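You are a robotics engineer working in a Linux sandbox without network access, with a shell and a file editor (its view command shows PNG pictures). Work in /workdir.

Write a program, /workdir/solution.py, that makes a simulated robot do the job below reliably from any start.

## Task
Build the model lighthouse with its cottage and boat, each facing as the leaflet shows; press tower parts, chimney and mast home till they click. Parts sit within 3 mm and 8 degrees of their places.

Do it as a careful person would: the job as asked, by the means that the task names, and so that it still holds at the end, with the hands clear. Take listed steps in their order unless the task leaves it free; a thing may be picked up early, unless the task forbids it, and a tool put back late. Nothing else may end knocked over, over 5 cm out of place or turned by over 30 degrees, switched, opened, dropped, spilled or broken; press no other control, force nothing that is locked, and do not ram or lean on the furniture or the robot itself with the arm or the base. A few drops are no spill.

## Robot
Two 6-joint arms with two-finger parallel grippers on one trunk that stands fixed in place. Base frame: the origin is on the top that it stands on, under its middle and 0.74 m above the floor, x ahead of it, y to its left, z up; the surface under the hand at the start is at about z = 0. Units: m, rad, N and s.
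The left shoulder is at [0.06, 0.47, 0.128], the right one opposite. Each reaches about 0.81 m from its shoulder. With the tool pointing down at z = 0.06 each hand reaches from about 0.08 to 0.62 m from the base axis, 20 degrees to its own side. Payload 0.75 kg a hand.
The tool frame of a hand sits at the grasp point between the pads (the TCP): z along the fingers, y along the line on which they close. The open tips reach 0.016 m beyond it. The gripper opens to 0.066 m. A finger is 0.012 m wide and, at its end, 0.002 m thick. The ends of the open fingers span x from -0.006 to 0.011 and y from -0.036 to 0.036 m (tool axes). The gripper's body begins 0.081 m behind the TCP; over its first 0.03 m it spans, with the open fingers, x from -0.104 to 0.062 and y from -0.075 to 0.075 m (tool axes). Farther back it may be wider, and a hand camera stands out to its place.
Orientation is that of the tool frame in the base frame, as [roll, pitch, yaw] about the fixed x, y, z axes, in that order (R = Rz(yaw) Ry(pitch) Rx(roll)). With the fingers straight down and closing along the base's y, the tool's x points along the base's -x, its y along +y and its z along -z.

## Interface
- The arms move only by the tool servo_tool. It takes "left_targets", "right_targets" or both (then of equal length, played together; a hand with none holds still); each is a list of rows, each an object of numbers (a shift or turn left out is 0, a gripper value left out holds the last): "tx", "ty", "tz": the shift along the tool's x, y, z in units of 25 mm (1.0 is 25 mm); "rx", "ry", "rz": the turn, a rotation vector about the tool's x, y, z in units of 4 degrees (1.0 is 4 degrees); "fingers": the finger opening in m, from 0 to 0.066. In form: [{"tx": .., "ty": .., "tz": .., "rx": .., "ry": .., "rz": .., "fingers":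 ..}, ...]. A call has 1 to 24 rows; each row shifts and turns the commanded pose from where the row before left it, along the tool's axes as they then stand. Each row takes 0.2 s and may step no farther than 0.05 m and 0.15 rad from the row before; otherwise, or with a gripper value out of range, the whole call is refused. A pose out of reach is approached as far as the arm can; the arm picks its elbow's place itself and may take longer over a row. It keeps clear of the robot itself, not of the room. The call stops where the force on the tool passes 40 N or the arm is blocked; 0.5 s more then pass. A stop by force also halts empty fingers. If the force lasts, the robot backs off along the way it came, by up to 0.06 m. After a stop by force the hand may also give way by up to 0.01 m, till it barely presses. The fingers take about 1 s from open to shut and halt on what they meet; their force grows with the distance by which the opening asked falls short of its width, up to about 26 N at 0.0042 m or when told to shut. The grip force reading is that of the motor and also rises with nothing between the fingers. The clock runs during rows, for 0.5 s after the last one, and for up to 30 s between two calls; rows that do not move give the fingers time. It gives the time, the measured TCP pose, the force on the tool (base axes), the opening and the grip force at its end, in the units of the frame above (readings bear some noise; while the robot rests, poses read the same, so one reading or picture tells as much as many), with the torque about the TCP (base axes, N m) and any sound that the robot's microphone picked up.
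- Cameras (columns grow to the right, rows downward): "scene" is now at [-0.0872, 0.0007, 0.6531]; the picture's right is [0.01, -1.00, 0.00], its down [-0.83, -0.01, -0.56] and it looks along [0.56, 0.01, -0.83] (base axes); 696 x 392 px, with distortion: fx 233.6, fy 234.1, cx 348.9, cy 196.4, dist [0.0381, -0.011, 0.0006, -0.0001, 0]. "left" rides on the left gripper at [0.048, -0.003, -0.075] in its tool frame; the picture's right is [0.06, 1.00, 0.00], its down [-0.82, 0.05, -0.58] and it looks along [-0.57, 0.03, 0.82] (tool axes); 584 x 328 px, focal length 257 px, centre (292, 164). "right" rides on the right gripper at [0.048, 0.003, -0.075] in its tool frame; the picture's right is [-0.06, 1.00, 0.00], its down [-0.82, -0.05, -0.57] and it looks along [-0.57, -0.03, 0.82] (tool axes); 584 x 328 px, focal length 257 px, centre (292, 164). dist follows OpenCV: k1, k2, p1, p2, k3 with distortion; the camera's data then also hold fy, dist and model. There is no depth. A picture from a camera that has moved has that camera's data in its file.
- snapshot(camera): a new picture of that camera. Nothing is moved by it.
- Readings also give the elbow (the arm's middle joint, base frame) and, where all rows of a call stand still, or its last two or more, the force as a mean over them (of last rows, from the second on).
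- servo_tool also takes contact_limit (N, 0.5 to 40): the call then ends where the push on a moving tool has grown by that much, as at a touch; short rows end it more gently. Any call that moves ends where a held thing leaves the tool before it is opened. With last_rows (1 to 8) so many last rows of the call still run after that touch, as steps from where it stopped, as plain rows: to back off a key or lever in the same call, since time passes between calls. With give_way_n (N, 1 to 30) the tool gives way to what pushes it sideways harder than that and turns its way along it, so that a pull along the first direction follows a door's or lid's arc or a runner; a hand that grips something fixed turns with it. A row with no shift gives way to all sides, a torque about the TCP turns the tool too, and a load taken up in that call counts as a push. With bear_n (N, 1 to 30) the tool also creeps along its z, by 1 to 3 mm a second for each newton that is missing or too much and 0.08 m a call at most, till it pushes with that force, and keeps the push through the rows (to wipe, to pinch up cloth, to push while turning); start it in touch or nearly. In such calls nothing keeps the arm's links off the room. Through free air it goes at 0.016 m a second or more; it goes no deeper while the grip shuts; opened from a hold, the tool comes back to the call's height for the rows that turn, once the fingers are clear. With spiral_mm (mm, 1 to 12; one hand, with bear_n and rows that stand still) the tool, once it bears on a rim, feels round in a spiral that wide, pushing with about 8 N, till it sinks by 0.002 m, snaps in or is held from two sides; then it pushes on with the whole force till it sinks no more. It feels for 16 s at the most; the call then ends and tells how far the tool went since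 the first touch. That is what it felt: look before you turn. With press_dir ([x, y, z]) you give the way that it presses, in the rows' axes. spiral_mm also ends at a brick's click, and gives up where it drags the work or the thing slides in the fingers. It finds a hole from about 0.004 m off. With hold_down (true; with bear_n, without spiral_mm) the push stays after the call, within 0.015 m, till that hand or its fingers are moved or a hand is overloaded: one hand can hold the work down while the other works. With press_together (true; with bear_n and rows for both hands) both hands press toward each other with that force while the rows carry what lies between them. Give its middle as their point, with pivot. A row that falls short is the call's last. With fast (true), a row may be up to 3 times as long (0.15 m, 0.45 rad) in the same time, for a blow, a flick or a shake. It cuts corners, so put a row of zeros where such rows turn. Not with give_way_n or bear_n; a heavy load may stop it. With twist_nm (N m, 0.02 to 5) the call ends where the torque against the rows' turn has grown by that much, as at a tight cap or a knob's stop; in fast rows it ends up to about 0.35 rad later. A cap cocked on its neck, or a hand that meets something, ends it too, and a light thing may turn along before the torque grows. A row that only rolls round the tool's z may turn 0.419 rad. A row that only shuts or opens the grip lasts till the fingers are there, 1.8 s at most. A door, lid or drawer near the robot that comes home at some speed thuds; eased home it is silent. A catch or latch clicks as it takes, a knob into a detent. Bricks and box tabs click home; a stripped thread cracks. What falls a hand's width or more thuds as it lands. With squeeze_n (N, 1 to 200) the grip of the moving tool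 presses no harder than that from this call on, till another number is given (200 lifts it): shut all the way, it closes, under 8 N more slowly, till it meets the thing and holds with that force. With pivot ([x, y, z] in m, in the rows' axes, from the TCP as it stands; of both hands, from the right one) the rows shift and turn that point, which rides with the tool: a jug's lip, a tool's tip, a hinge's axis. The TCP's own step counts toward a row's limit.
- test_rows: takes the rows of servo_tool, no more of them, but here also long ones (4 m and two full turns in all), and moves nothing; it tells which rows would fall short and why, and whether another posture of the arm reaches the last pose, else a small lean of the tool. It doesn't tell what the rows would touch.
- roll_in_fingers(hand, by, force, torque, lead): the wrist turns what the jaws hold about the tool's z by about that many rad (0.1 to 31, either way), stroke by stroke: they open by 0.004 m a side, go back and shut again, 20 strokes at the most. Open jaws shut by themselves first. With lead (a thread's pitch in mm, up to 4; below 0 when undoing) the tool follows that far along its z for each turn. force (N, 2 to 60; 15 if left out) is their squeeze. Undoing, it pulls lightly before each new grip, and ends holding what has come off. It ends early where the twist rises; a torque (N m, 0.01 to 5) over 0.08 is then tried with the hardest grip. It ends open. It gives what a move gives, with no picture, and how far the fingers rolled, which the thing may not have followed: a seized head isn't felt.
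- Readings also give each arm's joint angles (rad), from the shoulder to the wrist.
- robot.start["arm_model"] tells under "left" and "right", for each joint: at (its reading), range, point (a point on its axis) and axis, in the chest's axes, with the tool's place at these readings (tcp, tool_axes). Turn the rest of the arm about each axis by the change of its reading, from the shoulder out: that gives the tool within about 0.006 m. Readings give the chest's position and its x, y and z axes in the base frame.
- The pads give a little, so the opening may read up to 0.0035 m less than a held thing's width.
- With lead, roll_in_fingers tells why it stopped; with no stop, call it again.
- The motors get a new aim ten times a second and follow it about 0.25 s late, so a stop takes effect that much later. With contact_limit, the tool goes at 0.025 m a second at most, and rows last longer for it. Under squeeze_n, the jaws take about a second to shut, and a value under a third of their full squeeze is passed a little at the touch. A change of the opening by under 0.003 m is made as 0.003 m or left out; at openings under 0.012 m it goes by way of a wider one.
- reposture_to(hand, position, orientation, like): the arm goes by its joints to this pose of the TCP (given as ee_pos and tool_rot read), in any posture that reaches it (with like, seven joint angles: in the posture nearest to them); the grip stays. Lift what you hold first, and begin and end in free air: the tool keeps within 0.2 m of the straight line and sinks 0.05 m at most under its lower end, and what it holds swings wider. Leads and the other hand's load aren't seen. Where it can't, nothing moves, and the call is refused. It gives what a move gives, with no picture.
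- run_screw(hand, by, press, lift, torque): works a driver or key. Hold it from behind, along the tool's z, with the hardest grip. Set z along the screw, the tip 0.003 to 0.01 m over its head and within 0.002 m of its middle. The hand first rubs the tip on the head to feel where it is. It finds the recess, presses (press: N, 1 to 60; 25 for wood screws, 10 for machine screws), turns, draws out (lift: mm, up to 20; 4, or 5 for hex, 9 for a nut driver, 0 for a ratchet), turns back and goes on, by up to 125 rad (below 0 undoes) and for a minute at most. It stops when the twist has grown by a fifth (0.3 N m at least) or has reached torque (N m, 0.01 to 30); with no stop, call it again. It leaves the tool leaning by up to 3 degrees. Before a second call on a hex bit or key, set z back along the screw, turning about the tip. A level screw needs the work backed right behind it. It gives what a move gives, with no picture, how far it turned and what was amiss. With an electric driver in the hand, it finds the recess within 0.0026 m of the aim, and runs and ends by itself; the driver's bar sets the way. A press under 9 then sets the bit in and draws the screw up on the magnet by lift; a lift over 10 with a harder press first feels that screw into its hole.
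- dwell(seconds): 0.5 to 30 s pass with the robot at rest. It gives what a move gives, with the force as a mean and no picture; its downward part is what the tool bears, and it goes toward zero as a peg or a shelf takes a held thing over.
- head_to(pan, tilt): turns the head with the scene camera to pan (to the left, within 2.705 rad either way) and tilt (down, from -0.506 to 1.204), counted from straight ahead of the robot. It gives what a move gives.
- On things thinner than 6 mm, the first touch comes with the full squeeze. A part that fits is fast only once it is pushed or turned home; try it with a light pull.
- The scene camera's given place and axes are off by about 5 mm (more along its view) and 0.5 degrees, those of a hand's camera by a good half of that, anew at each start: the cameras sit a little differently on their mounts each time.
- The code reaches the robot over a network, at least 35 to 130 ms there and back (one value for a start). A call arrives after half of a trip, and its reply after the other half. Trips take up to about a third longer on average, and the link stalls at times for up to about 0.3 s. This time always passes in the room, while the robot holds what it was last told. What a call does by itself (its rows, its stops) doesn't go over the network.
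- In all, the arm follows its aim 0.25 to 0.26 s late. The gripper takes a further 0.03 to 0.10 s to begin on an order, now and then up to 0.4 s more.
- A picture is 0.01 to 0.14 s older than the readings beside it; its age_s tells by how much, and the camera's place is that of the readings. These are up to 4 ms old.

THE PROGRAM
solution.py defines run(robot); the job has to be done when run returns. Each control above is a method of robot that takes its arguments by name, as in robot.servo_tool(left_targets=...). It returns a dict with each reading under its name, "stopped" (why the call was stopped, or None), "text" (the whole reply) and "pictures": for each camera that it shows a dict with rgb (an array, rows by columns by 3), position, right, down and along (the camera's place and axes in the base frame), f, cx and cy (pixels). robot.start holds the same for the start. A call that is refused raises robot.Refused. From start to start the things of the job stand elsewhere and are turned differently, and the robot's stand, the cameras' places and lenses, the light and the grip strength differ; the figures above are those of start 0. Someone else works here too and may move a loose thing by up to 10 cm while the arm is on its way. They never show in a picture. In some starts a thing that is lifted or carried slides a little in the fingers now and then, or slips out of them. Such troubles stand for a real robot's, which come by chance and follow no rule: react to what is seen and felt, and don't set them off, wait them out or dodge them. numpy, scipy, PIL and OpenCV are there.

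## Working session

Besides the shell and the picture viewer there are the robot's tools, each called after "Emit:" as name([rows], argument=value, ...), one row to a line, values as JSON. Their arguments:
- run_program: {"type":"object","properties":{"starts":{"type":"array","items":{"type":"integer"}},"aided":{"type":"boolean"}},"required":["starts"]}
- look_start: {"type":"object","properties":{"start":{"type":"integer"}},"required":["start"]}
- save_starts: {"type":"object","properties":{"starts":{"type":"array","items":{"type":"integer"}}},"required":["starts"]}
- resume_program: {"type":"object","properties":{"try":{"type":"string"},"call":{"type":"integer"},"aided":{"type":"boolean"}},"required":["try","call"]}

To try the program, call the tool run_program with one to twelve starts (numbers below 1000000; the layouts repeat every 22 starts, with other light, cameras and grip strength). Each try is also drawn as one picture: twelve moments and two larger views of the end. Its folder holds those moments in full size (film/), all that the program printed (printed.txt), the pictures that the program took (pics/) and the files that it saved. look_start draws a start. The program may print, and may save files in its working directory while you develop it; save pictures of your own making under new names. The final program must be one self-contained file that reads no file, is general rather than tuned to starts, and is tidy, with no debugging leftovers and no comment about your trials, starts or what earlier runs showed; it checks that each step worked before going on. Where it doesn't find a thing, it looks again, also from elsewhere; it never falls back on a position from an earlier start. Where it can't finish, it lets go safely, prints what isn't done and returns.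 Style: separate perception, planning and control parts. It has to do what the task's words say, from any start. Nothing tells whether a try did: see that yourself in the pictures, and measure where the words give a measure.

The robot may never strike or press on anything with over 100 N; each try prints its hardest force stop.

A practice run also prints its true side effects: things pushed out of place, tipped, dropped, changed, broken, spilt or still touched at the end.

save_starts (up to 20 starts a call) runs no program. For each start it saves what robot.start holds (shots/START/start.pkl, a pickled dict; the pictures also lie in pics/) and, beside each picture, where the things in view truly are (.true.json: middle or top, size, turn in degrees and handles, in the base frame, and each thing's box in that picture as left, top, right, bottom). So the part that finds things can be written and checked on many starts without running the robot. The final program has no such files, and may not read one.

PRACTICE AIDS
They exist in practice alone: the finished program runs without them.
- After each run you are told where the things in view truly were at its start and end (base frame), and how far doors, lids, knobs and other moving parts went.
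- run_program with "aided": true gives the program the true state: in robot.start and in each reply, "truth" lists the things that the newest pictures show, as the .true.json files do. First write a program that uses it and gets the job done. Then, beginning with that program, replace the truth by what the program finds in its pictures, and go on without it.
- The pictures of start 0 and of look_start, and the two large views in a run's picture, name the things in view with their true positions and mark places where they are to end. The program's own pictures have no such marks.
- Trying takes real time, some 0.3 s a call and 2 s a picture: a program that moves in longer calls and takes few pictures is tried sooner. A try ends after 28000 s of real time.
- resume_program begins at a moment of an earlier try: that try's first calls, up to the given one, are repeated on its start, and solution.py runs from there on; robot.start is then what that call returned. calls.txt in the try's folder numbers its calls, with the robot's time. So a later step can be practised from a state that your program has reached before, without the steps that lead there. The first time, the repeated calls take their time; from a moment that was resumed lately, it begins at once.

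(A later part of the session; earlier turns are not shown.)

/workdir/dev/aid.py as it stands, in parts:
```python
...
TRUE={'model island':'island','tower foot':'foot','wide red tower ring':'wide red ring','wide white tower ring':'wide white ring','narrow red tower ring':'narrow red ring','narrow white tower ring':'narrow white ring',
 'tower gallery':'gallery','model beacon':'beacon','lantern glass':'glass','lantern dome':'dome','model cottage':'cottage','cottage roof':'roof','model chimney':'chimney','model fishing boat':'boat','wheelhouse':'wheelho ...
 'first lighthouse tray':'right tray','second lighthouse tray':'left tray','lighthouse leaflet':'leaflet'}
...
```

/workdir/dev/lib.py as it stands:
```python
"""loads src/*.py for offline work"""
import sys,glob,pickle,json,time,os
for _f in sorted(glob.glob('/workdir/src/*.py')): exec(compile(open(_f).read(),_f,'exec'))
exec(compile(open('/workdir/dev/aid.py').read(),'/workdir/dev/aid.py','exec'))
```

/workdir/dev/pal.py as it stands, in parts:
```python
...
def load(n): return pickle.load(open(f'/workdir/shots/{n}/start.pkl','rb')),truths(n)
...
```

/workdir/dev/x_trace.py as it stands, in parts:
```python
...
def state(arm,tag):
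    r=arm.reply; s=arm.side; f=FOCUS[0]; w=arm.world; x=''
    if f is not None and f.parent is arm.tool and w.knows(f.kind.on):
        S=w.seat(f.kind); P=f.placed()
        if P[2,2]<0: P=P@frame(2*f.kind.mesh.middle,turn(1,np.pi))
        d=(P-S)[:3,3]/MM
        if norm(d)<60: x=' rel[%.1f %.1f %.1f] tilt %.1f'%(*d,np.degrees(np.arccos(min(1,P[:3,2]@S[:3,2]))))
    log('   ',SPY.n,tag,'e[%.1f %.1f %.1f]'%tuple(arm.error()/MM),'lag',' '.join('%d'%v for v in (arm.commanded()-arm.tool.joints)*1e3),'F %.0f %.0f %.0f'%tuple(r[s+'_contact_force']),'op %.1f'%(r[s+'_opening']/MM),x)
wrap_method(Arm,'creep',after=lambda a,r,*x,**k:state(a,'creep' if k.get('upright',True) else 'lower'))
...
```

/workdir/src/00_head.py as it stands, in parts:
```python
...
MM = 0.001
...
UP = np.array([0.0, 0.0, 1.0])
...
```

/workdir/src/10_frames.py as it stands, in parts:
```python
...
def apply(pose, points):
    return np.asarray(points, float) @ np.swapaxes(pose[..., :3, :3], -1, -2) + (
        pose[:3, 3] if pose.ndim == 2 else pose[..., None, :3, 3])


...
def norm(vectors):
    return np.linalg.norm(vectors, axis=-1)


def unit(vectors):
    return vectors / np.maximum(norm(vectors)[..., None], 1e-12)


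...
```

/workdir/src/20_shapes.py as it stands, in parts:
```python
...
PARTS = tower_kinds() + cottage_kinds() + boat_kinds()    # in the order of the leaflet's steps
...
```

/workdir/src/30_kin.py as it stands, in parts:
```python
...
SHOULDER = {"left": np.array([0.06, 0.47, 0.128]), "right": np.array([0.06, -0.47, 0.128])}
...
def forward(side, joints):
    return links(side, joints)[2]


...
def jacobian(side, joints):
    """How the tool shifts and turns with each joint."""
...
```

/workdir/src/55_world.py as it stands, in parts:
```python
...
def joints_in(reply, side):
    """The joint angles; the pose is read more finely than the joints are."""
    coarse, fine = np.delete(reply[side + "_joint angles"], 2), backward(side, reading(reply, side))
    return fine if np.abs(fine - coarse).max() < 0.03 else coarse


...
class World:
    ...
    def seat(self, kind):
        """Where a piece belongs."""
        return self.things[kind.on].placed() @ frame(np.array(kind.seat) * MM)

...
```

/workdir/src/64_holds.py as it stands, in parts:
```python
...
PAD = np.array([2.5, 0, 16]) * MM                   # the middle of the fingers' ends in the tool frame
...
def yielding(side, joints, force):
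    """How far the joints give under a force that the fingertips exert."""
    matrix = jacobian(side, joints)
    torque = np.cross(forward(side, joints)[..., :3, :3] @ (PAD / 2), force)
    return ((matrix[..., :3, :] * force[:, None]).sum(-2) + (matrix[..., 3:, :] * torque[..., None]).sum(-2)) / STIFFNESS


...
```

Emit:
run_program(starts=[0,1,2], aided=true)

```text
start 0: the program ran to its end; ended at 4677 s after 2180 calls; force stops 0; side effects: none; picture: runs/023_start0/film.png
truly, at the start (base frame, m): model island middle [0.52, -0.01, 0.02], turned 90.0 degrees; model beacon middle [0.637, -0.3, 0.02], turned 91.0 degrees; model cottage middle [0.396, 0.059, 0.018], turned -36.0 degrees; cottage roof middle [0.422, 0.295, 0.023], turned -12.0 degrees; model fishing boat middle [0.528, 0.366, 0.018], turned -128.0 degrees; wheelhouse middle [0.603, 0.241, 0.014], turned -98.0 degrees; tower foot middle [0.441, -0.23, 0.028], turned 76.0 degrees; wide red tower ring middle [0.538, -0.384, 0.026], turned 91.0 degrees; wide white tower ring middle [0.631, -0.223, 0.026], turned 91.0 degrees; narrow red tower ring middle [0.532, -0.299, 0.026], turned 91.0 degrees; narrow white tower ring middle [0.638, -0.378, 0.026], turned 91.0 degrees; tower gallery middle [0.438, -0.385, 0.015], turned 91.0 degrees; lantern glass middle [0.437, -0.305, 0.023], turned 91.0 degrees; lantern dome middle [0.536, -0.219, 0.024], turned 91.0 degrees; model chimney middle [0.684, 0.086, 0.007], turned -141.0 degrees; model mast middle [0.627, 0.204, 0.036], turned 89.0 degrees
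truly, at the end (base frame, m): model island middle [0.521, -0.01, 0.02], turned 90.0 degrees; model beacon middle [0.503, -0.076, 0.233], turned 100.0 degrees; model cottage middle [0.396, 0.059, 0.018], turned -36.0 degrees; cottage roof middle [0.422, 0.295, 0.023], turned -12.0 degrees; model fishing boat middle [0.528, 0.366, 0.018], turned -128.0 degrees; wheelhouse middle [0.603, 0.241, 0.014], turned -98.0 degrees; tower foot middle [0.503, -0.076, 0.054], turned 90.0 degrees; wide red tower ring middle [0.503, -0.076, 0.091], turned 132.0 degrees; wide white tower ring middle [0.503, -0.076, 0.125], turned 121.0 degrees; narrow red tower ring middle [0.503, -0.076, 0.16], turned 84.0 degrees; narrow white tower ring middle [0.503, -0.076, 0.194], turned 108.0 degrees; tower gallery middle [0.503, -0.076, 0.217], turned 70.0 degrees; lantern glass middle [0.437, -0.305, 0.023], turned 91.0 degrees; lantern dome middle [0.536, -0.219, 0.024], turned 91.0 degrees; model chimney middle [0.684, 0.086, 0.007], turned -141.0 degrees; model mast middle [0.627, 0.204, 0.036], turned 89.0 degrees
narrow red ring: stopped in row 9 (right hand): the held thing left the tool; the commanded pose is now the measured one
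beacon: the beacon doesn't sit in its place
beacon: the beacon isn't to be found
beacon: the beacon isn't to be found
beacon: the beacon isn't to be found
beacon: stopped (left hand): the arm was blocked (hand on the robot's body); the commanded pose is now the measured one
beacon: stopped (left hand): the arm was blocked (hand on the robot's body); the commanded pose is now the measured one
beacon: stopped (left hand): the arm was blocked (hand on the robot's body); the commanded pose is now the measured one
beacon: stopped (left hand): the arm was blocked (hand on the robot's body); the commanded pose is now the measured one
beacon: stopped (left hand): the arm was blocked (hand on the robot's body); the commanded pose is now the measured one
beacon: the beacon isn't to be found
beacon: the beacon isn't to be found
beacon: the beacon isn't to be found
beacon: the beacon isn't to be found
beacon: the beacon isn't to be found
"solution.py", line 2382, in build
    self.step(self.pending()[0])
    ~~~~~~~~~^^^^^^^^^^^^^^^^^^^
  File "<string>", line 37, in g
  File "solution.py", line 2388, in step
    raise Trouble(f"the {kind.name} can't be got into its place")
<run_path>.Trouble: the beacon can't be got into its place

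calls 2157 real 5303

start 1: the program ran to its end; ended at 6713 s after 2534 calls; force stops 1, the hardest at 53 N; side effects: none; picture: runs/023_start1/film.png
truly, at the start (base frame, m): model island middle [0.506, 0.002, 0.02], turned 94.0 degrees; model beacon middle [0.651, -0.278, 0.02], turned 97.0 degrees; model cottage middle [0.587, 0.195, 0.022], turned -168.0 degrees; cottage roof middle [0.493, 0.344, 0.023], turned 55.0 degrees; model fishing boat middle [0.576, 0.365, 0.018], turned 53.0 degrees; wheelhouse middle [0.635, 0.374, 0.014], turned 168.0 degrees; tower foot middle [0.448, -0.23, 0.028], turned 82.0 degrees; wide red tower ring middle [0.561, -0.372, 0.026], turned 97.0 degrees; wide white tower ring middle [0.636, -0.202, 0.026], turned 97.0 degrees; narrow red tower ring middle [0.546, -0.288, 0.026], turned 97.0 degrees; narrow white tower ring middle [0.66, -0.355, 0.026], turned 97.0 degrees; tower gallery middle [0.462, -0.384, 0.015], turned 97.0 degrees; lantern glass middle [0.452, -0.305, 0.023], turned 97.0 degrees; lantern dome middle [0.541, -0.208, 0.024], turned 97.0 degrees; model chimney middle [0.393, 0.086, 0.007], turned 103.0 degrees; model mast middle [0.64, 0.21, 0.036], turned 90.0 degrees
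truly, at the end (base frame, m): model island middle [0.505, 0.001, 0.02], turned 93.0 degrees; model beacon middle [0.651, -0.278, 0.02], turned 97.0 degrees; model cottage middle [0.587, 0.195, 0.022], turned -168.0 degrees; cottage roof middle [0.493, 0.344, 0.023], turned 55.0 degrees; model fishing boat middle [0.576, 0.365, 0.018], turned 53.0 degrees; wheelhouse middle [0.635, 0.374, 0.014], turned 168.0 degrees; tower foot middle [0.491, -0.066, 0.054], turned 93.0 degrees; wide red tower ring middle [0.491, -0.066, 0.09], turned 130.0 degrees; wide white tower ring middle [0.491, -0.066, 0.124], turned 120.0 degrees; narrow red tower ring middle [0.491, -0.066, 0.158], turned 120.0 degrees; narrow white tower ring middle [0.491, -0.066, 0.194], turned 89.0 degrees; tower gallery middle [0.491, -0.066, 0.217], turned 18.0 degrees; lantern glass middle [0.452, -0.305, 0.023], turned 97.0 degrees; lantern dome middle [0.541, -0.208, 0.024], turned 97.0 degrees; model chimney middle [0.393, 0.086, 0.007], turned 103.0 degrees; second lighthouse tray middle [0.54, 0.28, 0.007], turned 90.0 degrees
gallery: the gallery doesn't sit in its place
gallery: the gallery isn't to be found
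gallery: the gallery isn't to be found
gallery: the gallery isn't to be found
gallery: the gallery isn't to be found
gallery: stopped in row 10 (right hand): the force on the tool passed its limit at 53 N (the readings are from after the stop); the commanded pose is now the measured one
gallery: the gallery isn't to be found
gallery: the gallery isn't to be found
gallery: the gallery isn't to be found
gallery: the gallery isn't to be found
gallery: the gallery isn't to be found
gallery: the gallery isn't to be found
gallery: the gallery isn't to be found
gallery: the gallery isn't to be found
solution.py", line 2382, in build
    self.step(self.pending()[0])
    ~~~~~~~~~^^^^^^^^^^^^^^^^^^^
  File "<string>", line 37, in g
  File "solution.py", line 2388, in step
    raise Trouble(f"the {kind.name} can't be got into its place")
<run_path>.Trouble: the gallery can't be got into its place

calls 2501 real 8069

start 2: the program ran to its end; ended at 621 s after 528 calls; force stops 0; side effects: none; picture: runs/023_start2/film.png
truly, at the start (base frame, m): model island middle [0.509, -0.05, 0.02], turned 85.0 degrees; model beacon middle [0.625, -0.354, 0.02], turned 88.0 degrees; model cottage middle [0.507, 0.146, 0.022], turned 139.0 degrees; cottage roof middle [0.424, 0.234, 0.023], turned -95.0 degrees; model fishing boat middle [0.593, 0.303, 0.018], turned -155.0 degrees; wheelhouse middle [0.471, 0.326, 0.014], turned -14.0 degrees; tower foot middle [0.434, -0.274, 0.028], turned 73.0 degrees; wide red tower ring middle [0.522, -0.433, 0.026], turned 88.0 degrees; wide white tower ring middle [0.624, -0.277, 0.026], turned 88.0 degrees; narrow red tower ring middle [0.521, -0.348, 0.026], turned 88.0 degrees; narrow white tower ring middle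 [0.622, -0.432, 0.026], turned 88.0 degrees; tower gallery middle [0.422, -0.429, 0.015], turned 88.0 degrees; lantern glass middle [0.425, -0.349, 0.023], turned 88.0 degrees; lantern dome middle [0.529, -0.268, 0.024], turned 88.0 degrees; model chimney middle [0.588, 0.12, 0.011], turned -142.0 degrees; model mast middle [0.64, 0.16, 0.036], turned 90.0 degrees
truly, at the end (base frame, m): model island middle [0.509, -0.05, 0.02], turned 85.0 degrees; model beacon middle [0.625, -0.354, 0.02], turned 88.0 degrees; model cottage middle [0.507, 0.146, 0.022], turned 139.0 degrees; cottage roof middle [0.424, 0.234, 0.023], turned -95.0 degrees; model fishing boat middle [0.593, 0.303, 0.018], turned -155.0 degrees; wheelhouse middle [0.471, 0.326, 0.014], turned -14.0 degrees; tower foot middle [0.485, -0.114, 0.054], turned 86.0 degrees; wide red tower ring middle [0.485, -0.114, 0.091], turned 131.0 degrees; wide white tower ring middle [0.485, -0.114, 0.126], turned 116.0 degrees; narrow red tower ring middle [0.485, -0.114, 0.16], turned 82.0 degrees; narrow white tower ring middle [0.485, -0.114, 0.194], turned 119.0 degrees; tower gallery middle [0.422, -0.429, 0.015], turned 88.0 degrees; lantern glass middle [0.426, -0.349, 0.023], turned 88.0 degrees; lantern dome middle [0.529, -0.268, 0.024], turned 88.0 degrees; model chimney middle [0.588, 0.12, 0.011], turned -142.0 degrees; model mast middle [0.64, 0.16, 0.036], turned 90.0 degrees
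narrow red ring: the narrow red ring doesn't go onto its peg
narrow white ring: the narrow white ring doesn't sit in its place
narrow white ring: no arm can bring the narrow white ring to its place
narrow white ring: no arm can bring the narrow white ring to its place
narrow white ring: no arm can bring the narrow white ring to its place
narrow white ring: no arm can bring the narrow white ring to its place
narrow white ring: no arm can bring the narrow white ring to its place
narrow white ring: no arm can bring the narrow white ring to its place
narrow white ring: no arm can bring the narrow white ring to its place
narrow white ring: no arm can bring the narrow white ring to its place
narrow white ring: no arm can bring the narrow white ring to its place
narrow white ring: no arm can bring the narrow white ring to its place
narrow white ring: no arm can bring the narrow white ring to its place
narrow white ring: no arm can bring the narrow white ring to its place
narrow white ring: no arm can bring the narrow white ring to its place
y", line 2382, in build
    self.step(self.pending()[0])
    ~~~~~~~~~^^^^^^^^^^^^^^^^^^^
  File "<string>", line 37, in g
  File "solution.py", line 2388, in step
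    raise Trouble(f"the {kind.name} can't be got into its place")
<run_path>.Trouble: the narrow white ring can't be got into its place

calls 528 real 843
```

```bash
cd /workdir && for n in 0 1 2; do python3 dev/sm.py 023_start$n | head -24 | cut -c1-260; done
```

```text
# 023_start0
  2 survey_table  
  38 examine gallery   0.55 0.59 True err[-0.4 -2.0 0.3] tilt 0/0
  45 examine glass   0.70 True err[-0.7 -2.3 0.5] tilt 0/0
  48 examine foot   0.76 m-0 0.73 m-0 m549 True err[-0.2 -1.9 0.6] yaw -1 tilt 0/0
  60 foot R20 > 20 x2 p2  snap [-0.3 -0.1 0.3 | -0.3 0.0 0.4]
  134 wrr R20 > 20 x1 p4  holde@138:.37 snap [-0.1 0.1 -0.8 | 0.2 0.4 0.5]
  202 wwr R25 > 25 x1 p4  snap [0.3 0.1 0.2 | 0.1 -0.1 0.5]
  259 nrr R25   holde@263:.22! [T282 stopped in row 9 (right hand): the held thing left the tool; the comma]
  282 back off  
  289 search ['nrr']  
  293 examine nrr   0.76 True err[1.1 -2.0 -0.6] tilt 0/0
  296 nrr R35 > 35 x2 p1  snap [-0.5 -0.2 0.8 | -0.1 -0.2 0.2]
  367 nwr R30 > 30 x3 p2  pop snap [-1.1 1.0 2.0 | 0.5 0.2 0.6]
  462 gallery R35 > 34 x2 p7  pop snap [-0.9 0.0 1.9 | -0.0 -0.4 0.8]
  539 beacon R35 > 33 x5 p8  snap [-4.3 0.4 4.6 | 0.1 1.1 -0.4] [T652 the beacon doesn't sit in its place]
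  652 back off   [T658 the right arm can't reach so far]
  658 examine beacon   0.42 0.42 False
  668 search ['beacon']  
  676 examine beacon   0.42 0.42 False
  690 examine beacon   0.42 0.42 False
  711 examine beacon   0.42 0.42 False
  730 examine beacon   0.42 0.42 False
  753 examine beacon   0.42 0.42 False
# 023_start1
  2 survey_table  
  38 examine foot   0.67 m351 True err[1.4 -1.5 0.2] yaw -2 tilt 0/0
  41 foot R20 > 20 x2 p6  snap [0.3 0.4 0.1 | 0.2 0.4 0.3]
  126 wrr R20 > 20 x1 p7  snap [-0.2 0.4 0.0 | -0.0 0.0 -0.3]
  188 wwr R30 > 30 x6 p2  holde@195:.21! snap [-0.5 0.1 0.6 | -0.2 0.3 0.1]
  334 nrr R25 > 25 x6 p0  pop snap [-1.3 0.1 1.8 | -0.0 -0.1 -0.2]
  464 nwr R30 > 29 x1 p4  snap [-1.5 0.3 1.2 | 0.1 0.3 0.3]
  520 gallery R35 > 34 x2 p3  snap [-2.9 0.1 1.7 | 0.0 -0.3 -0.5] [T592 the gallery doesn't sit in its place]
  592 back off  
  599 examine gallery   0.42 0.42 False
  612 search ['gallery']  
  622 examine gallery   0.42 0.42 False
  646 examine gallery   0.42 0.42 False
  665 examine gallery   0.42 0.42 False
  682 examine gallery   0.42 0.42 False
  702 examine gallery   0.42 0.42 False
  726 examine gallery   0.42 0.42 False
  746 examine gallery   0.42 0.42 False [T765 the gallery isn't to be found]
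  765 search ['gallery']  
  774 examine gallery   0.42 0.42 False
  790 examine gallery   0.42 0.42 False
  805 examine gallery   0.42 0.42 False
  829 examine gallery   0.42 0.42 False
# 023_start2
  2 survey_table  
  38 examine gallery   0.64 True err[0.6 -3.4 -0.1] tilt 0/0
  41 examine foot   0.71 m292 True err[-0.0 -2.3 0.4] yaw -3 tilt 0/0
  44 foot R15 > 15 x1 p1  snap [0.0 0.1 0.2 | -0.3 0.1 -0.0]
  97 wrr R15 > 15 x1 p3  holde@101:.29 holde@104:.32 holde@108:.29 holde@113:.39 snap [-0.2 0.3 -0.3 | -0.2 0.0 0.1]
  152 wwr R20 > 20 x1 p8  holde@156:.27 holde@159:.20 holde@163:.12! snap [-0.4 0.2 0.7 | -0.0 0.6 -0.8]
  212 nrr R20 > 20 x6 p0  [T356 the nrr doesn't go onto its peg]
  356 back off  
  363 set_down nrr right exact w40 lean 24  
  383 examine nrr   0.81 True err[-0.5 -1.4 -0.5] tilt 0/0
  387 nrr R30 > 29 x1 p3  snap,pop [-1.4 -0.0 0.7 | -0.2 -0.4 -0.1]
  444 nwr R20 > 19 x1 p5  snap [-1.2 0.1 2.5 | -0.0 0.1 -0.2] [T504 the nwr doesn't sit in its place]
  504 back off  
  511 examine nwr   0.42 0.78 True err[-6.8 0.2 -146.8] tilt 0/93 [T528 no arm can bring the nwr to its place] [T528 no arm can bring the nwr to its place] [T528 no arm can bring the nwr to its place] [T528 no arm can bring the nwr to its place] [T528 no arm c
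```

```bash
cd /workdir && awk '/^== .* fit nar.*white/,/back off/' runs/023_start0/log.txt | grep -v " creep " | cut -c1-190 | head -150
```

```text
== 395 fit narrow white ring right exact w36 lean 30 at [ 0.509 -0.083  0.192] q [ 0.74  0.52  1.04 -0.01  1.06 -0.17]
    397 travel e[0.7 -1.9 -2.7] lag 3 -36 -6 1 -4 2 F 6 4 -3 op 35.8  rel[-12.2 -17.4 56.0] tilt 0.9
  look 398 r nwr 0.80 nrr 0.65  err[-0.1 -0.7 0.9] tilt 4/3
  look 403 r nwr 0.83 nrr 0.72  err[-0.5 -0.8 0.9] tilt 0/0
  look 407 r nwr 0.82 nrr 0.78  err[0.0 -0.8 0.5] tilt 0/0
    417 lower e[1.2 -0.2 3.2] lag 3 -8 -8 0 1 3 F -7 -6 -2 op 35.8  rel[1.3 -0.1 13.2] tilt 0.4
    418 lower e[0.7 0.6 2.6] lag 2 -12 -4 2 0 3 F -8 -7 -2 op 35.8  rel[0.8 0.6 10.1] tilt 0.2
    419 lower e[0.4 0.5 4.4] lag 1 -27 4 4 -7 0 F 8 7 3 op 35.8  rel[0.4 0.5 9.4] tilt 0.1
    420 cmd e[-0.6 0.1 1.1] lag 0 -19 -1 -1 -6 1 F -9 -8 -5 op 35.8  rel[-0.2 0.6 10.6] tilt 0.1
  look 423 r nwr 0.82 nrr 0.72  err[-0.7 -0.7 0.3] tilt 1/0
  look 427 r nwr 0.81 nrr 0.77  err[0.0 -1.6 0.3] tilt 1/0
    435 lower e[-0.5 0.2 0.6] lag -3 -35 -6 6 -2 1 F 14 13 3 op 35.8  rel[-0.4 0.1 10.6] tilt 0.2
    436 lower e[-0.9 1.3 3.1] lag -5 -36 1 3 -9 0 F 10 10 3 op 35.8  rel[-0.9 1.3 10.6] tilt 0.1
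    437 lower e[0.6 -0.5 4.7] lag -2 -36 6 2 -13 1 F 11 10 4 op 35.8  rel[0.6 -0.5 9.7] tilt 0.1
    438 cmd e[-0.6 -0.2 -0.9] lag 0 -18 -10 -2 1 1 F -3 -2 -3 op 35.8  rel[-0.0 -0.6 8.9] tilt 0.2
  look 441 r nwr 0.82 nrr 0.67  err[-0.6 -0.9 0.7] tilt 1/0
  look 445 r nwr 0.82 nrr 0.77  err[-0.5 -1.7 0.6] tilt 1/1
    447 lower e[0.1 0.3 -0.7] lag 0 -9 0 6 -5 -3 F 1 0 4 op 35.8  rel[0.1 0.3 9.3] tilt 0.0
    448 lower e[0.0 0.3 0.1] lag 0 -10 5 6 -11 -1 F 2 1 5 op 35.8  rel[0.0 0.3 7.7] tilt 0.1
    449 lower e[0.2 0.1 -0.4] lag 0 -13 9 6 -15 0 F 0 -0 5 op 35.8  rel[0.2 0.0 4.6] tilt 0.2
  !! 450  pop
    450 lower e[0.9 1.6 0.5] lag 1 -28 14 0 -11 1 F 9 8 6 op 35.8  rel[0.9 1.7 2.9] tilt 0.4
    451 lower e[0.5 0.7 2.8] lag 1 -20 5 -2 0 0 F 10 10 8 op 35.6  rel[0.6 0.8 2.8] tilt 0.8
    452 lower e[-0.1 0.4 5.2] lag 1 -3 7 -1 -1 -1 F -8 -9 2 op 35.6  rel[-0.0 0.5 2.6] tilt 0.5
    453 cmd e[-1.0 0.6 4.9] lag 2 2 9 5 3 -6 F -1 -1 8 op 35.6  rel[-1.0 0.7 2.4] tilt 0.4
  !! 454  snap
    454 cmd e[-2.1 0.4 3.8] lag 2 8 9 0 9 2 F -4 -6 10 op 35.6  rel[-2.0 0.4 1.3] tilt 0.2
  pressed True
    455 cmd e[-0.4 0.2 0.6] lag 0 -20 -1 1 -5 -1 F -7 -6 -3 op 35.6  rel[-2.4 0.6 1.9] tilt 0.2
    456 grip e[-0.1 0.1 2.2] lag 0 -20 4 0 -10 0 F -9 -9 -5 op 45.6 
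  look 462 r nwr 0.71  err[-0.9 -0.3 0.1] tilt 0/1
  sits narrow white ring True [-1.1 1.0 2.0 | 0.5 0.2 0.6]
== 462 pick gallery right exact w54 lean 35 at [ 0.44  -0.396  0.028] q [-0.03  0.23  2.14  0.77  0.78 -1.89]
    463 grip e[-0.0 -3.7 -3.6] lag 0 -32 -2 1 -6 4 F 7 7 -1 op 65.6 
    465 travel e[0.3 -0.6 2.2] lag -4 -20 -4 10 2 -6 F 10 -1 -1 op 65.6 
  look 466 r islan 0.79 st 0.81 glass 0.72 galle 0.73  err[-0.3 -1.9 -0.1] tilt 0/0
  look 469 r islan 0.76 st 0.83 glass 0.67 galle 0.74  err[-0.4 -1.9 -0.1] tilt 0/0
  look 473 r islan 0.76 st 0.81 glass 0.71 galle 0.58  err[-0.4 -2.0 -0.0] tilt 0/0
  look 478 r islan 0.76 st 0.82 glass 0.77 galle 0.59  err[-0.4 -1.9 -0.0] tilt 0/0
    480 grip e[0.1 -0.0 -1.2] lag -2 -6 2 9 -3 -7 F 2 -1 7 op 52.8 
  look 486 r galle 0.59  err[0.1 -1.6 -0.2] tilt 0/0
== 486 fit gallery right exact w54 lean 34 at [ 0.507 -0.085  0.227] q [ 0.74  0.45  1.06  0.    1.03 -0.17]
    488 travel e[0.4 -1.8 -2.6] lag 3 -10 -11 0 0 0 F -4 -4 -3 op 52.8  rel[-14.4 -19.2 54.4] tilt 0.7
  look 489 r galle 0.65 nwr 0.64  err[-0.5 -1.2 -0.4] tilt 1/1
  look 494 r galle 0.68 nwr 0.76  err[-0.4 -0.8 0.4] tilt 1/0
  look 498 r galle 0.67 nwr 0.77  err[0.1 -0.9 -0.3] tilt 1/0
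    506 lower e[-1.1 1.1 2.4] lag -2 -28 -13 0 0 1 F 3 4 -2 op 52.8  rel[-1.1 1.2 12.4] tilt 0.2
    507 lower e[-0.2 1.1 5.9] lag -1 -27 -6 -4 -2 2 F 11 11 4 op 52.8  rel[-0.2 1.2 13.4] tilt 0.5
    508 cmd e[0.1 -0.8 -0.5] lag 0 -19 -5 4 -3 0 F 2 1 -0 op 52.8  rel[-0.1 0.3 12.9] tilt 0.2
  look 511 r galle 0.66 nwr 0.78  err[-0.6 -0.8 0.3] tilt 1/1
  look 515 r galle 0.67 nwr 0.84  err[-0.6 -0.6 0.1] tilt 1/1
    519 lower e[0.6 0.6 2.0] lag 0 -36 4 2 -8 0 F 14 11 4 op 52.8  rel[0.6 0.7 12.0] tilt 0.2
    520 lower e[0.2 0.3 0.9] lag -1 -38 5 4 -10 -3 F 14 12 5 op 52.8  rel[0.2 0.3 8.4] tilt 0.1
    521 lower e[-0.4 -0.5 -0.8] lag 0 -36 -1 2 -8 -3 F 15 13 5 op 52.8  rel[-0.5 -0.5 4.2] tilt 0.3
    522 lower e[0.0 -0.3 1.2] lag 0 -38 7 2 -16 -5 F 14 12 5 op 52.8  rel[0.0 -0.3 3.7] tilt 0.2
    523 lower e[0.1 -0.2 2.1] lag 0 -36 6 0 -14 -3 F 15 13 5 op 52.8  rel[0.1 -0.1 2.1] tilt 0.2
    524 lower e[0.3 -0.3 4.4] lag 1 -30 1 0 -6 -2 F 12 12 6 op 52.8  rel[0.4 -0.2 1.9] tilt 0.5
    525 cmd e[-2.4 -1.2 4.4] lag 3 -12 -3 0 8 4 F 10 9 8 op 52.8  rel[-2.3 -1.1 1.9] tilt 0.5
    526 cmd e[-3.5 -2.5 4.3] lag 3 -1 -9 1 18 3 F 7 4 7 op 52.8  rel[-3.4 -2.5 1.8] tilt 0.4
    527 cmd e[-5.0 -3.9 3.8] lag 4 2 0 0 10 5 F -0 -2 7 op 52.8  rel[-5.0 -4.0 1.4] tilt 0.3
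    528 cmd e[-5.2 -4.2 3.8] lag 3 7 3 0 15 4 F 7 5 13 op 52.8  rel[-5.2 -4.3 1.3] tilt 0.4
    529 cmd e[-6.2 -5.1 3.6] lag 3 14 5 1 18 2 F -1 -3 11 op 52.8  rel[-6.3 -5.3 1.2] tilt 0.7
  !! 530  pop
    530 cmd e[-7.3 -6.2 2.7] lag 3 17 13 2 13 1 F -1 -1 11 op 52.8  rel[-7.5 -6.4 0.3] tilt 1.4
  !! 531  snap
    531 cmd e[-8.1 -6.5 2.0] lag 4 20 20 0 12 3 F -2 -2 13 op 52.4  rel[-8.4 -6.8 -0.3] tilt 1.8
  pressed True
    532 cmd e[0.4 -0.9 0.1] lag 0 -21 0 5 -7 0 F 4 3 1 op 52.4  rel[-8.0 -7.8 -0.2] tilt 2.0
    533 grip e[0.3 -1.0 -0.1] lag 0 -21 -1 2 -6 1 F -3 -3 -3 op 63.4 
  look 539 r galle 0.73  err[-0.3 -0.7 -0.2] tilt 0/0
  sits gallery True [-0.9 0.0 1.9 | -0.0 -0.4 0.8]
== 539 pick beacon right exact w15 lean 35 at [ 0.637 -0.316  0.036] q [ 0.19  0.67  1.33  0.48  0.73 -1.04]
    540 grip e[-1.6 1.2 0.1] lag -2 -32 -8 -2 0 1 F 6 5 -0 op 31.4 
    542 travel e[-1.7 0.6 -2.0] lag -4 -5 -10 7 -1 -4 F -6 -1 1 op 31.4 
  look 543 r islan 0.76 st 0.96 dome 0.79 beaco 0.86  err[0.4 -2.1 -0.0] tilt 0/0
  look 546 r st 0.92 beaco 0.85  err[0.4 -2.1 0.0] tilt 0/0
  look 550 r st 0.93 dome 0.79 beaco 0.83  err[0.4 -2.1 0.0] tilt 0/0
  look 555 r beaco 0.72  err[0.4 -2.1 0.0] tilt 0/0
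    561 grip e[-0.9 0.2 -2.6] lag 1 -33 -8 0 -1 -2 F 10 1 -0 op 13.6 
  look 567 r beaco 0.70  err[0.3 -1.9 0.5] tilt 0/1
== 567 fit beacon right exact w15 lean 33 at [ 0.505 -0.088  0.246] q [ 0.73  0.47  0.97  0.    1.14 -0.16]
    569 travel e[-0.3 -1.3 -3.4] lag 1 -34 -12 1 -2 5 F 4 4 -2 op 13.6  rel[-14.3 -18.4 51.5] tilt 0.9
  look 570 r beaco 0.84 galle 0.75  err[-0.9 -2.3 0.7] tilt 2/3
  look 575 r beaco 0.77 galle 0.72  err[-1.1 -2.8 0.1] tilt 5/1
  look 579 r beaco 0.76 galle 0.72  err[-1.6 -2.9 0.4] tilt 4/0
    581 lower e[0.0 -0.1 0.8] lag -3 -36 2 4 -7 -5 F -1 1 -4 op 13.6  rel[0.0 -0.1 8.3] tilt 0.1
    582 lower e[-0.3 -0.1 4.1] lag -3 -38 17 4 -19 -7 F 7 7 3 op 13.6  rel[-0.3 -0.1 9.1] tilt 0.1
    583 cmd e[-0.6 -0.7 -0.4] lag 0 -20 -3 0 -7 0 F -8 -8 -6 op 13.6  rel[-1.0 -0.9 8.7] tilt 0.3
  look 586 r beaco 0.76 galle 0.70  err[-1.1 -2.6 0.4] tilt 5/1
  look 590 r beaco 0.80 galle 0.73  err[-1.7 -2.5 -0.1] tilt 4/0
    596 lower e[0.1 0.5 1.2] lag 1 -38 9 -1 -11 -2 F 15 15 8 op 13.6  rel[0.2 0.6 8.8] tilt 0.3
    597 lower e[0.2 0.4 3.7] lag 1 -31 1 0 0 -1 F 14 12 8 op 13.6  rel[0.4 0.5 8.7] tilt 0.7
    598 cmd e[0.1 -0.0 0.1] lag 0 -18 -8 0 3 -1 F 4 5 4 op 13.6  rel[0.5 0.6 8.9] tilt 0.8
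  look 601 r beaco 0.73 galle 0.71  err[-2.0 -2.5 0.8] tilt 4/0
  look 605 r beaco 0.81 galle 0.75  err[-2.0 -2.9 0.8] tilt 4/0
    610 lower e[1.1 0.7 1.4] lag 3 -36 2 3 -7 0 F 16 14 7 op 13.6  rel[1.2 0.8 8.9] tilt 0.5
    611 lower e[0.7 0.6 3.8] lag 3 -35 6 4 -6 -1 F 16 14 9 op 13.6  rel[0.8 0.7 8.8] tilt 0.5
    612 cmd e[-0.4 -0.5 0.1] lag 1 -15 -13 -4 3 4 F -3 -3 -4 op 13.6  rel[0.4 0.3 8.9] tilt 0.6
  look 615 r beaco 0.78 galle 0.72  err[-1.6 -2.6 0.3] tilt 4/0
  look 619 r beaco 0.79 galle 0.73  err[-1.4 -2.2 0.1] tilt 4/0
    621 lower e[-0.2 -0.1 1.3] lag -1 -38 8 4 -13 -8 F 15 14 7 op 13.6  rel[-0.2 -0.1 8.8] tilt 0.1
    622 lower e[-0.1 -0.2 3.8] lag 0 -29 0 2 -2 -5 F 14 13 8 op 13.6  rel[0.0 -0.1 8.8] tilt 0.6
    623 cmd e[0.0 -0.1 -0.1] lag 0 -19 -7 0 0 0 F 0 -0 -0 op 13.6  rel[0.0 -0.2 8.7] tilt 0.6
  look 626 r beaco 0.77 galle 0.71  err[-1.2 -2.8 0.2] tilt 4/0
  look 630 r beaco 0.79 galle 0.75  err[-1.6 -2.3 1.0] tilt 4/0
    632 lower e[-0.0 -0.8 0.6] lag 0 -27 -15 -2 4 4 F 15 14 7 op 13.6  rel[-0.0 -0.8 8.1] tilt 0.2
    633 lower e[1.0 -1.0 2.8] lag 3 -28 -6 -6 0 8 F 14 13 6 op 13.6  rel[1.0 -0.9 7.8] tilt 0.3
    634 lower e[0.2 -0.4 0.8] lag 3 -27 -14 -6 4 7 F 7 6 1 op 13.6  rel[0.1 -0.4 3.4] tilt 0.1
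    635 lower e[0.5 -0.2 2.1] lag 3 -28 -7 -3 0 7 F 15 14 8 op 13.6  rel[0.6 -0.2 2.1] tilt 0.1
    636 lower e[0.8 0.0 4.5] lag 2 -28 -1 0 0 2 F 14 12 8 op 13.6  rel[0.9 0.0 2.0] tilt 0.3
    637 cmd e[-1.6 -1.4 4.5] lag 1 -4 -18 -1 20 4 F 11 10 11 op 13.6  rel[-1.5 -1.4 2.0] tilt 0.5
    638 cmd e[-4.4 -2.9 4.8] lag 1 1 -10 0 8 2 F -8 -8 -1 op 13.6  rel[-4.5 -3.0 2.3] tilt 0.3
    639 cmd e[-5.0 -3.0 4.8] lag 1 4 -2 2 8 1 F -5 -6 3 op 13.6  rel[-5.2 -3.1 2.3] tilt 0.6
    640 cmd e[-5.5 -2.9 4.4] lag 1 7 3 2 11 1 F -7 -7 5 op 13.8  rel[-5.8 -3.0 2.0] tilt 0.8
    641 cmd e[-6.4 -2.6 3.3] lag 1 10 9 1 13 0 F 2 0 13 op 13.6  rel[-6.8 -2.7 0.8] tilt 1.2
    642 cmd e[-6.7 -3.1 3.1] lag 2 15 12 3 18 0 F -4 -4 11 op 13.6  rel[-7.1 -3.2 0.7] tilt 1.4
    643 cmd e[-7.0 -3.8 3.2] lag 2 17 24 5 14 0 F -3 -4 12 op 13.8  rel[-7.6 -4.1 0.8] tilt 1.8
  !! 644  snap
    644 cmd e[-7.3 -4.6 2.0] lag 5 22 25 4 19 2 F 8 7 23 op 13.8  rel[-8.0 -4.8 -0.5] tilt 2.1
  pressed True
    645 cmd e[-0.5 -0.8 0.9] lag 0 -16 -7 1 -2 -1 F -4 -4 -2 op 13.8  rel[-8.5 -5.6 0.4] tilt 2.1
    646 grip e[-0.5 -0.9 0.9] lag 0 -16 -7 1 -2 -1 F -1 0 -1 op 23.8 
  look 652 r galle 0.74 beaco 0.86  err[-3.0 -3.6 4.8] tilt 0/1
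  sits beacon False [-4.3 0.4 4.6 | 0.1 1.1 -0.4]
TROUBLE 652 the beacon doesn't sit in its place
== 652 back off
```

```bash
cd /workdir && cat > dev/t28.py <<'EOF'
exec(open('/workdir/dev/lib.py').read())
import re
for run in sys.argv[1:]:
    start,L=pickle.load(open(f'/workdir/runs/{run}/log.pkl','rb')); L=[l for l in L if l[2] is not None]; last=None
    for i,(n,kw,r) in enumerate(L[:700]):
        if r.get('heard'): print('   ',i+1,r['heard'])
        T={TRUE.get(t['name']):t for t in r.get('truth') or []}
        if n=='snapshot':
            z={k.name:(T[k.name]['foot_top_z'][0],T[k.name]['tilt']) for k in PARTS[:9] if k.name in T and norm(np.array(T[k.name]['centre'][:2])-(.495,-.085))<.035 and T[k.name]['foot_top_z'][0]<k.seat[2]*MM+.25}
            z={k:v for k,v in z.items() if abs(v[0]-dict(zip([p.name for p in PARTS],np.array([30,68,102,136,170,204,218.5,218,249.6])*MM))[k])<.005}
            if z and z!=last: print(i+1,' '.join('%s %.1f/%d'%(''.join(x[0] for x in k.split()),v[0]/MM,v[1]) for k,v in z.items())); last=z
    print(T[list(T)[0]])
EOF
python3 dev/t28.py 023_start0 023_start1 023_start2 | cut -c1-200
```

```text
    126 snap
134 f 30.0/0
    194 snap
202 f 30.0/0 wrr 68.0/0
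    251 snap
259 f 30.0/0 wrr 68.0/0 wwr 102.0/0
    359 snap
367 f 30.0/0 wrr 68.0/0 wwr 102.0/0 nrr 136.0/0
    450 pop
    454 snap
462 f 30.0/0 wrr 69.0/0 wwr 104.0/0 nrr 138.0/0 nwr 172.0/0
    530 pop
    531 snap
539 f 30.0/0 wrr 69.0/0 wwr 103.0/0 nrr 138.0/0 nwr 172.0/0 g 207.0/0
    644 snap
652 f 30.0/0 wrr 69.0/0 wwr 103.0/0 nrr 138.0/0 nwr 172.0/0 g 206.0/0 b 221.0/0
671 f 30.0/0 wrr 69.0/0 wwr 103.0/0 nrr 138.0/0 nwr 172.0/0 g 206.0/0
{'name': 'model island', 'centre': [0.521, -0.01, 0.02], 'size': [0.24, 0.15, 0.04], 'yaw': 90.0, 'tilt': 0, 'foot_top_z': [0.0, 0.04]}
    118 snap
126 f 30.0/0
    180 snap
188 f 30.0/0 wrr 68.0/0
    326 snap
334 f 30.0/0 wrr 68.0/0 wwr 102.0/0
    440 pop
    441 snap
464 f 30.0/0 wrr 68.0/0 wwr 102.0/0 nrr 138.0/0
    512 snap
520 f 30.0/0 wrr 68.0/0 wwr 102.0/0 nrr 136.0/0 nwr 172.0/0
    584 snap
592 f 30.0/0 wrr 68.0/0 wwr 102.0/0 nrr 136.0/0 nwr 172.0/0 g 206.0/0
{'name': 'model island', 'centre': [0.505, 0.001, 0.02], 'size': [0.24, 0.15, 0.04], 'yaw': 93.0, 'tilt': 0, 'foot_top_z': [0.0, 0.04]}
    89 snap
97 f 30.0/0
    144 snap
152 f 30.0/0 wrr 68.0/0
    204 snap
212 f 30.0/0 wrr 68.0/0 wwr 102.0/0
    436 snap, pop
444 f 30.0/0 wrr 68.0/0 wwr 102.0/0 nrr 136.0/0
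    496 snap
504 f 30.0/0 wrr 69.0/0 wwr 104.0/0 nrr 138.0/0 nwr 172.0/0
{'name': 'model island', 'centre': [0.509, -0.05, 0.02], 'size': [0.24, 0.15, 0.04], 'yaw': 85.0, 'tilt': 0, 'foot_top_z': [0.0, 0.04]}
```

```bash
cd /workdir && cat > dev/t29.py <<'EOF'
exec(open('/workdir/dev/lib.py').read())
run,a,b=sys.argv[1],int(sys.argv[2]),int(sys.argv[3]); side=sys.argv[4] if len(sys.argv)>4 else 'right'
start,L=pickle.load(open(f'/workdir/runs/{run}/log.pkl','rb')); L=[l for l in L if l[2] is not None]
off=int(sys.argv[5]) if len(sys.argv)>5 else 0
lag={}
for l in open(f'/workdir/runs/{run}/log.txt'):
    t=l.split()
    if 'lag' in t: i=t.index('lag'); lag[int(t[0])]=(t[1],np.array(t[i+1:i+7],float))
q0=joints_in(L[a-1-off][2],side); J=jacobian(side,q0)
print('per 10 N',(yielding(side,q0,-10*UP)*1e3).round(1),'sink/mm',np.linalg.solve(J,np.r_[-UP,0,0,0]).round(1))
rad=unit((forward(side,q0)[:3,3]-SHOULDER[side])*(1,1,0)); tan=np.cross(UP,rad)
for n in range(a,b+1):
    r=L[n-1-off][2]; q=joints_in(r,side)
    if n in lag:
        d=(apply(forward(side,q),PAD/2)-apply(forward(side,q0),PAD/2))/MM; F=np.array(r[side+'_contact_force'])
        print(n,lag[n][0],'dq',((q-q0)*1e3).round().astype(int),'lag',lag[n][1].astype(int),'rad %.1f tan %.1f z %.1f'%(d@rad,d@tan,d[2]),'F %.0f %.0f %.0f'%(F@rad,F@tan,F[2]),r.get('heard') or '')
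EOF
python3 dev/t29.py 023_start0 524 532; python3 dev/t29.py 023_start0 636 645;  python3 dev/t29.py 023_start1 172 181; python3 dev/t29.py 023_start2 194 205; python3 dev/t29.py 023_start0 443 455
```

```text
per 10 N [ 0.  16.2 12.6 -1.6 26.5  0.1] sink/mm [ 0.  -0.3  3.8  0.  -3.5 -0.1]
524 lower dq [0 0 0 0 0 0] lag [  1 -30   1   0  -6  -2] rad 0.0 tan 0.0 z 0.0 F 17 0 6 
525 cmd dq [ -1  -9  15   8  -3 -13] lag [  3 -12  -3   0   8   4] rad -2.6 tan 1.0 z -0.2 F 14 -0 8 
526 cmd dq [  0 -15  24   5  -5 -11] lag [ 3 -1 -9  1 18  3] rad -4.3 tan 0.8 z -0.2 F 8 -1 7 
527 cmd dq [ -1 -15  20   7  11 -14] lag [ 4  2  0  0 10  5] rad -6.3 tan 0.5 z -0.8 F -1 -1 7 
528 cmd dq [ -1 -15  19   5  13 -13] lag [ 3  7  3  0 15  4] rad -6.7 tan 0.4 z -0.8 F 8 -1 13 
529 cmd dq [ -1 -17  21   4  19 -11] lag [ 3 14  5  1 18  2] rad -8.0 tan 0.3 z -0.9 F -3 -1 11 
530 cmd dq [ -1 -15  17   2  32  -9] lag [ 3 17 13  2 13  1] rad -9.5 tan 0.0 z -1.8 F -2 -0 11 pop
531 cmd dq [ -1 -13  13   4  41 -11] lag [ 4 20 20  0 12  3] rad -10.4 tan 0.2 z -2.5 F -3 -1 13 snap
532 cmd dq [ -1 -11   8  -1  48 -11] lag [  0 -21   0   5  -7   0] rad -10.6 tan -0.8 z -2.4 F 5 -1 1 
per 10 N [ 0.  16.2 12.2 10.3 24.5  0.1] sink/mm [ 0.  -0.9  4.9 -0.1 -4.   0.3]
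636 lower dq [0 0 0 0 0 0] lag [  2 -28  -1   0   0   2] rad 0.0 tan 0.0 z 0.0 F 19 -0 8 
637 cmd dq [  1 -17  30   0 -16   4] lag [  1  -4 -18  -1  20   4] rad -2.8 tan 0.6 z 0.0 F 15 0 11 
638 cmd dq [  2 -19  26   1   3   6] lag [  1   1 -10   0   8   2] rad -5.9 tan 1.1 z 0.3 F -11 -1 -1 
639 cmd dq [  2 -17  22   2  10   7] lag [ 1  4 -2  2  8  1] rad -6.3 tan 1.3 z 0.3 F -8 -1 3 
640 cmd dq [  2 -15  19   5  14   7] lag [ 1  7  3  2 11  1] rad -6.7 tan 1.8 z -0.2 F -10 -1 5 
641 cmd dq [  2 -13  18   9  19   8] lag [ 1 10  9  1 13  0] rad -7.2 tan 2.5 z -1.4 F 2 -1 13 
642 cmd dq [  1 -14  18  10  22   8] lag [ 2 15 12  3 18  0] rad -7.7 tan 2.3 z -1.6 F -5 -0 11 
643 cmd dq [  0 -10  10  11  34   8] lag [ 2 17 24  5 14  0] rad -8.4 tan 1.8 z -1.5 F -5 -1 12 
644 cmd dq [ -2 -10  13  15  36   7] lag [ 5 22 25  4 19  2] rad -9.1 tan 1.4 z -2.8 F 10 -0 23 snap
645 cmd dq [ -2 -13  14  14  38   8] lag [  0 -16  -7   1  -2  -1] rad -10.0 tan 1.1 z -1.9 F -5 -0 -2 
per 10 N [ 0.  16.  10.7  0.1 12.5  0. ] sink/mm [ 0.   0.6  2.3 -0.  -2.9  0. ]
172 lower dq [0 0 0 0 0 0] lag [ 0 -2 -3 -6 -7  3] rad 0.0 tan 0.0 z 0.0 F -5 0 5 
173 lower dq [ 0 -2  6  0 -6  1] lag [ 0  0 -3 -7 -9  2] rad -0.1 tan 0.1 z -0.5 F 1 0 10 
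174 cmd dq [ 2 -2  7 -5 -7  6] lag [-4  2  7 -2 -1  3] rad -0.2 tan 0.0 z -0.7 F 3 0 11 
175 cmd dq [ 3 -3  8 -9 -7 12] lag [-5  7  9  0  2 -2] rad -0.3 tan -0.1 z -0.7 F 2 2 12 
176 cmd dq [  3  -4   9 -10  -8  10] lag [-5 13 11  1  7 -1] rad -0.5 tan -0.2 z -0.6 F -7 0 10 
177 cmd dq [ 3 -3  9 -9 -6 12] lag [-5 17 15  0  9 -2] rad -0.8 tan -0.2 z -0.8 F 12 -0 18 
178 cmd dq [ 2 -5 12 -7 -9  7] lag [-4 24 15 -1 16  2] rad -0.8 tan -0.4 z -0.7 F -0 0 15 
179 cmd dq [ 1 -6 13 -6 -9  7] lag [-3 29 17 -2 20  1] rad -1.0 tan -0.4 z -0.7 F 11 1 22 
180 cmd dq [  2  -4  13  -7 -11  10] lag [-4 33 20 -1 26  0] rad -0.8 tan -0.1 z -1.6 F 9 1 19 snap
181 cmd dq [ 2 -1  9 -6 -8  9] lag [  0 -22  -1   0  -3   1] rad -0.5 tan 0.2 z -2.0 F 5 0 0 
per 10 N [ 0.  15.2 11.3  4.3 17.6  0.1] sink/mm [-0.   0.7  2.3 -0.1 -3.   0.1]
194 lower dq [0 0 0 0 0 0] lag [ 0 -8  0  3 -5 -1] rad 0.0 tan 0.0 z 0.0 F 1 0 4 
195 lower dq [ 0  2  3  0 -4  1] lag [  0  -9   3   5 -10  -3] rad 0.1 tan 0.2 z -1.6 F 1 0 6 
196 lower dq [ -2  -1   9   7 -14  -7] lag [  2  -6   5   0 -11   1] rad 0.4 tan 0.1 z -1.9 F 3 0 13 
197 cmd dq [ -3  -4  16   9 -23  -5] lag [ 3  5  2 -7  9  6] rad 0.3 tan 0.1 z -2.0 F 2 -0 11 
198 cmd dq [ -2  -4  16   8 -21  -2] lag [ 3  9  6 -5 13  3] rad 0.2 tan 0.2 z -2.1 F 5 -0 13 
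199 cmd dq [ -3  -4  17   8 -21  -3] lag [ 3 14  8 -4 18  4] rad -0.1 tan -0.0 z -2.2 F 9 -1 17 
200 cmd dq [ -2  -4  16   6 -18   0] lag [ 2 18 12 -2 21  0] rad -0.5 tan 0.1 z -2.3 F 2 -1 13 
201 cmd dq [ -1  -3  14   5 -15   3] lag [ 2 21 18  0 23 -1] rad -0.5 tan 0.1 z -2.4 F 10 -1 19 
202 cmd dq [ -1  -2  14   4 -14  13] lag [  2  25  21   2  27 -12] rad -0.8 tan 0.1 z -3.0 F 1 -1 15 
203 cmd dq [ -2  -2  15   6 -13  12] lag [  2  30  24   1  32 -11] rad -1.1 tan 0.0 z -3.4 F 15 -0 22 
204 cmd dq [-2  1 15  5 -7 17] lag [  2  31  27   3  31 -15] rad -2.3 tan -0.0 z -5.6 F 6 -1 19 snap
205 cmd dq [-2  1 14  5 -5 11] lag [  0 -19  -5   0  -2   5] rad -2.6 tan -0.1 z -5.4 F 1 -2 -1 
per 10 N [ 0.  16.3 12.4  1.  25.2  0.1] sink/mm [-0.  -0.2  3.7 -0.  -3.5  0. ]
443 creep dq [0 0 0 0 0 0] lag [ 0 -6  0  6 -8 -4] rad 0.0 tan 0.0 z 0.0 F 1 0 4 
444 creep dq [  0   1  16   2 -15  -3] lag [ 0 -7  2  7 -9 -3] rad 0.1 tan 0.2 z -5.6 F -0 -0 4 Traceback (most recent call last):
  File "/workdir/dev/t29.py", line 13, in <module>
    r=L[n-1-off][2]; q=joints_in(r,side)
                       ~~~~~~~~~^^^^^^^^
  File "/workdir/src/55_world.py", line 11, in joints_in
    coarse, fine = np.delete(reply[side + "_joint angles"], 2), backward(side, reading(reply, side))
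                             ~~~~~^^^^^^^^^^^^^^^^^^^^^^^^
KeyError: 'right_joint angles'
```

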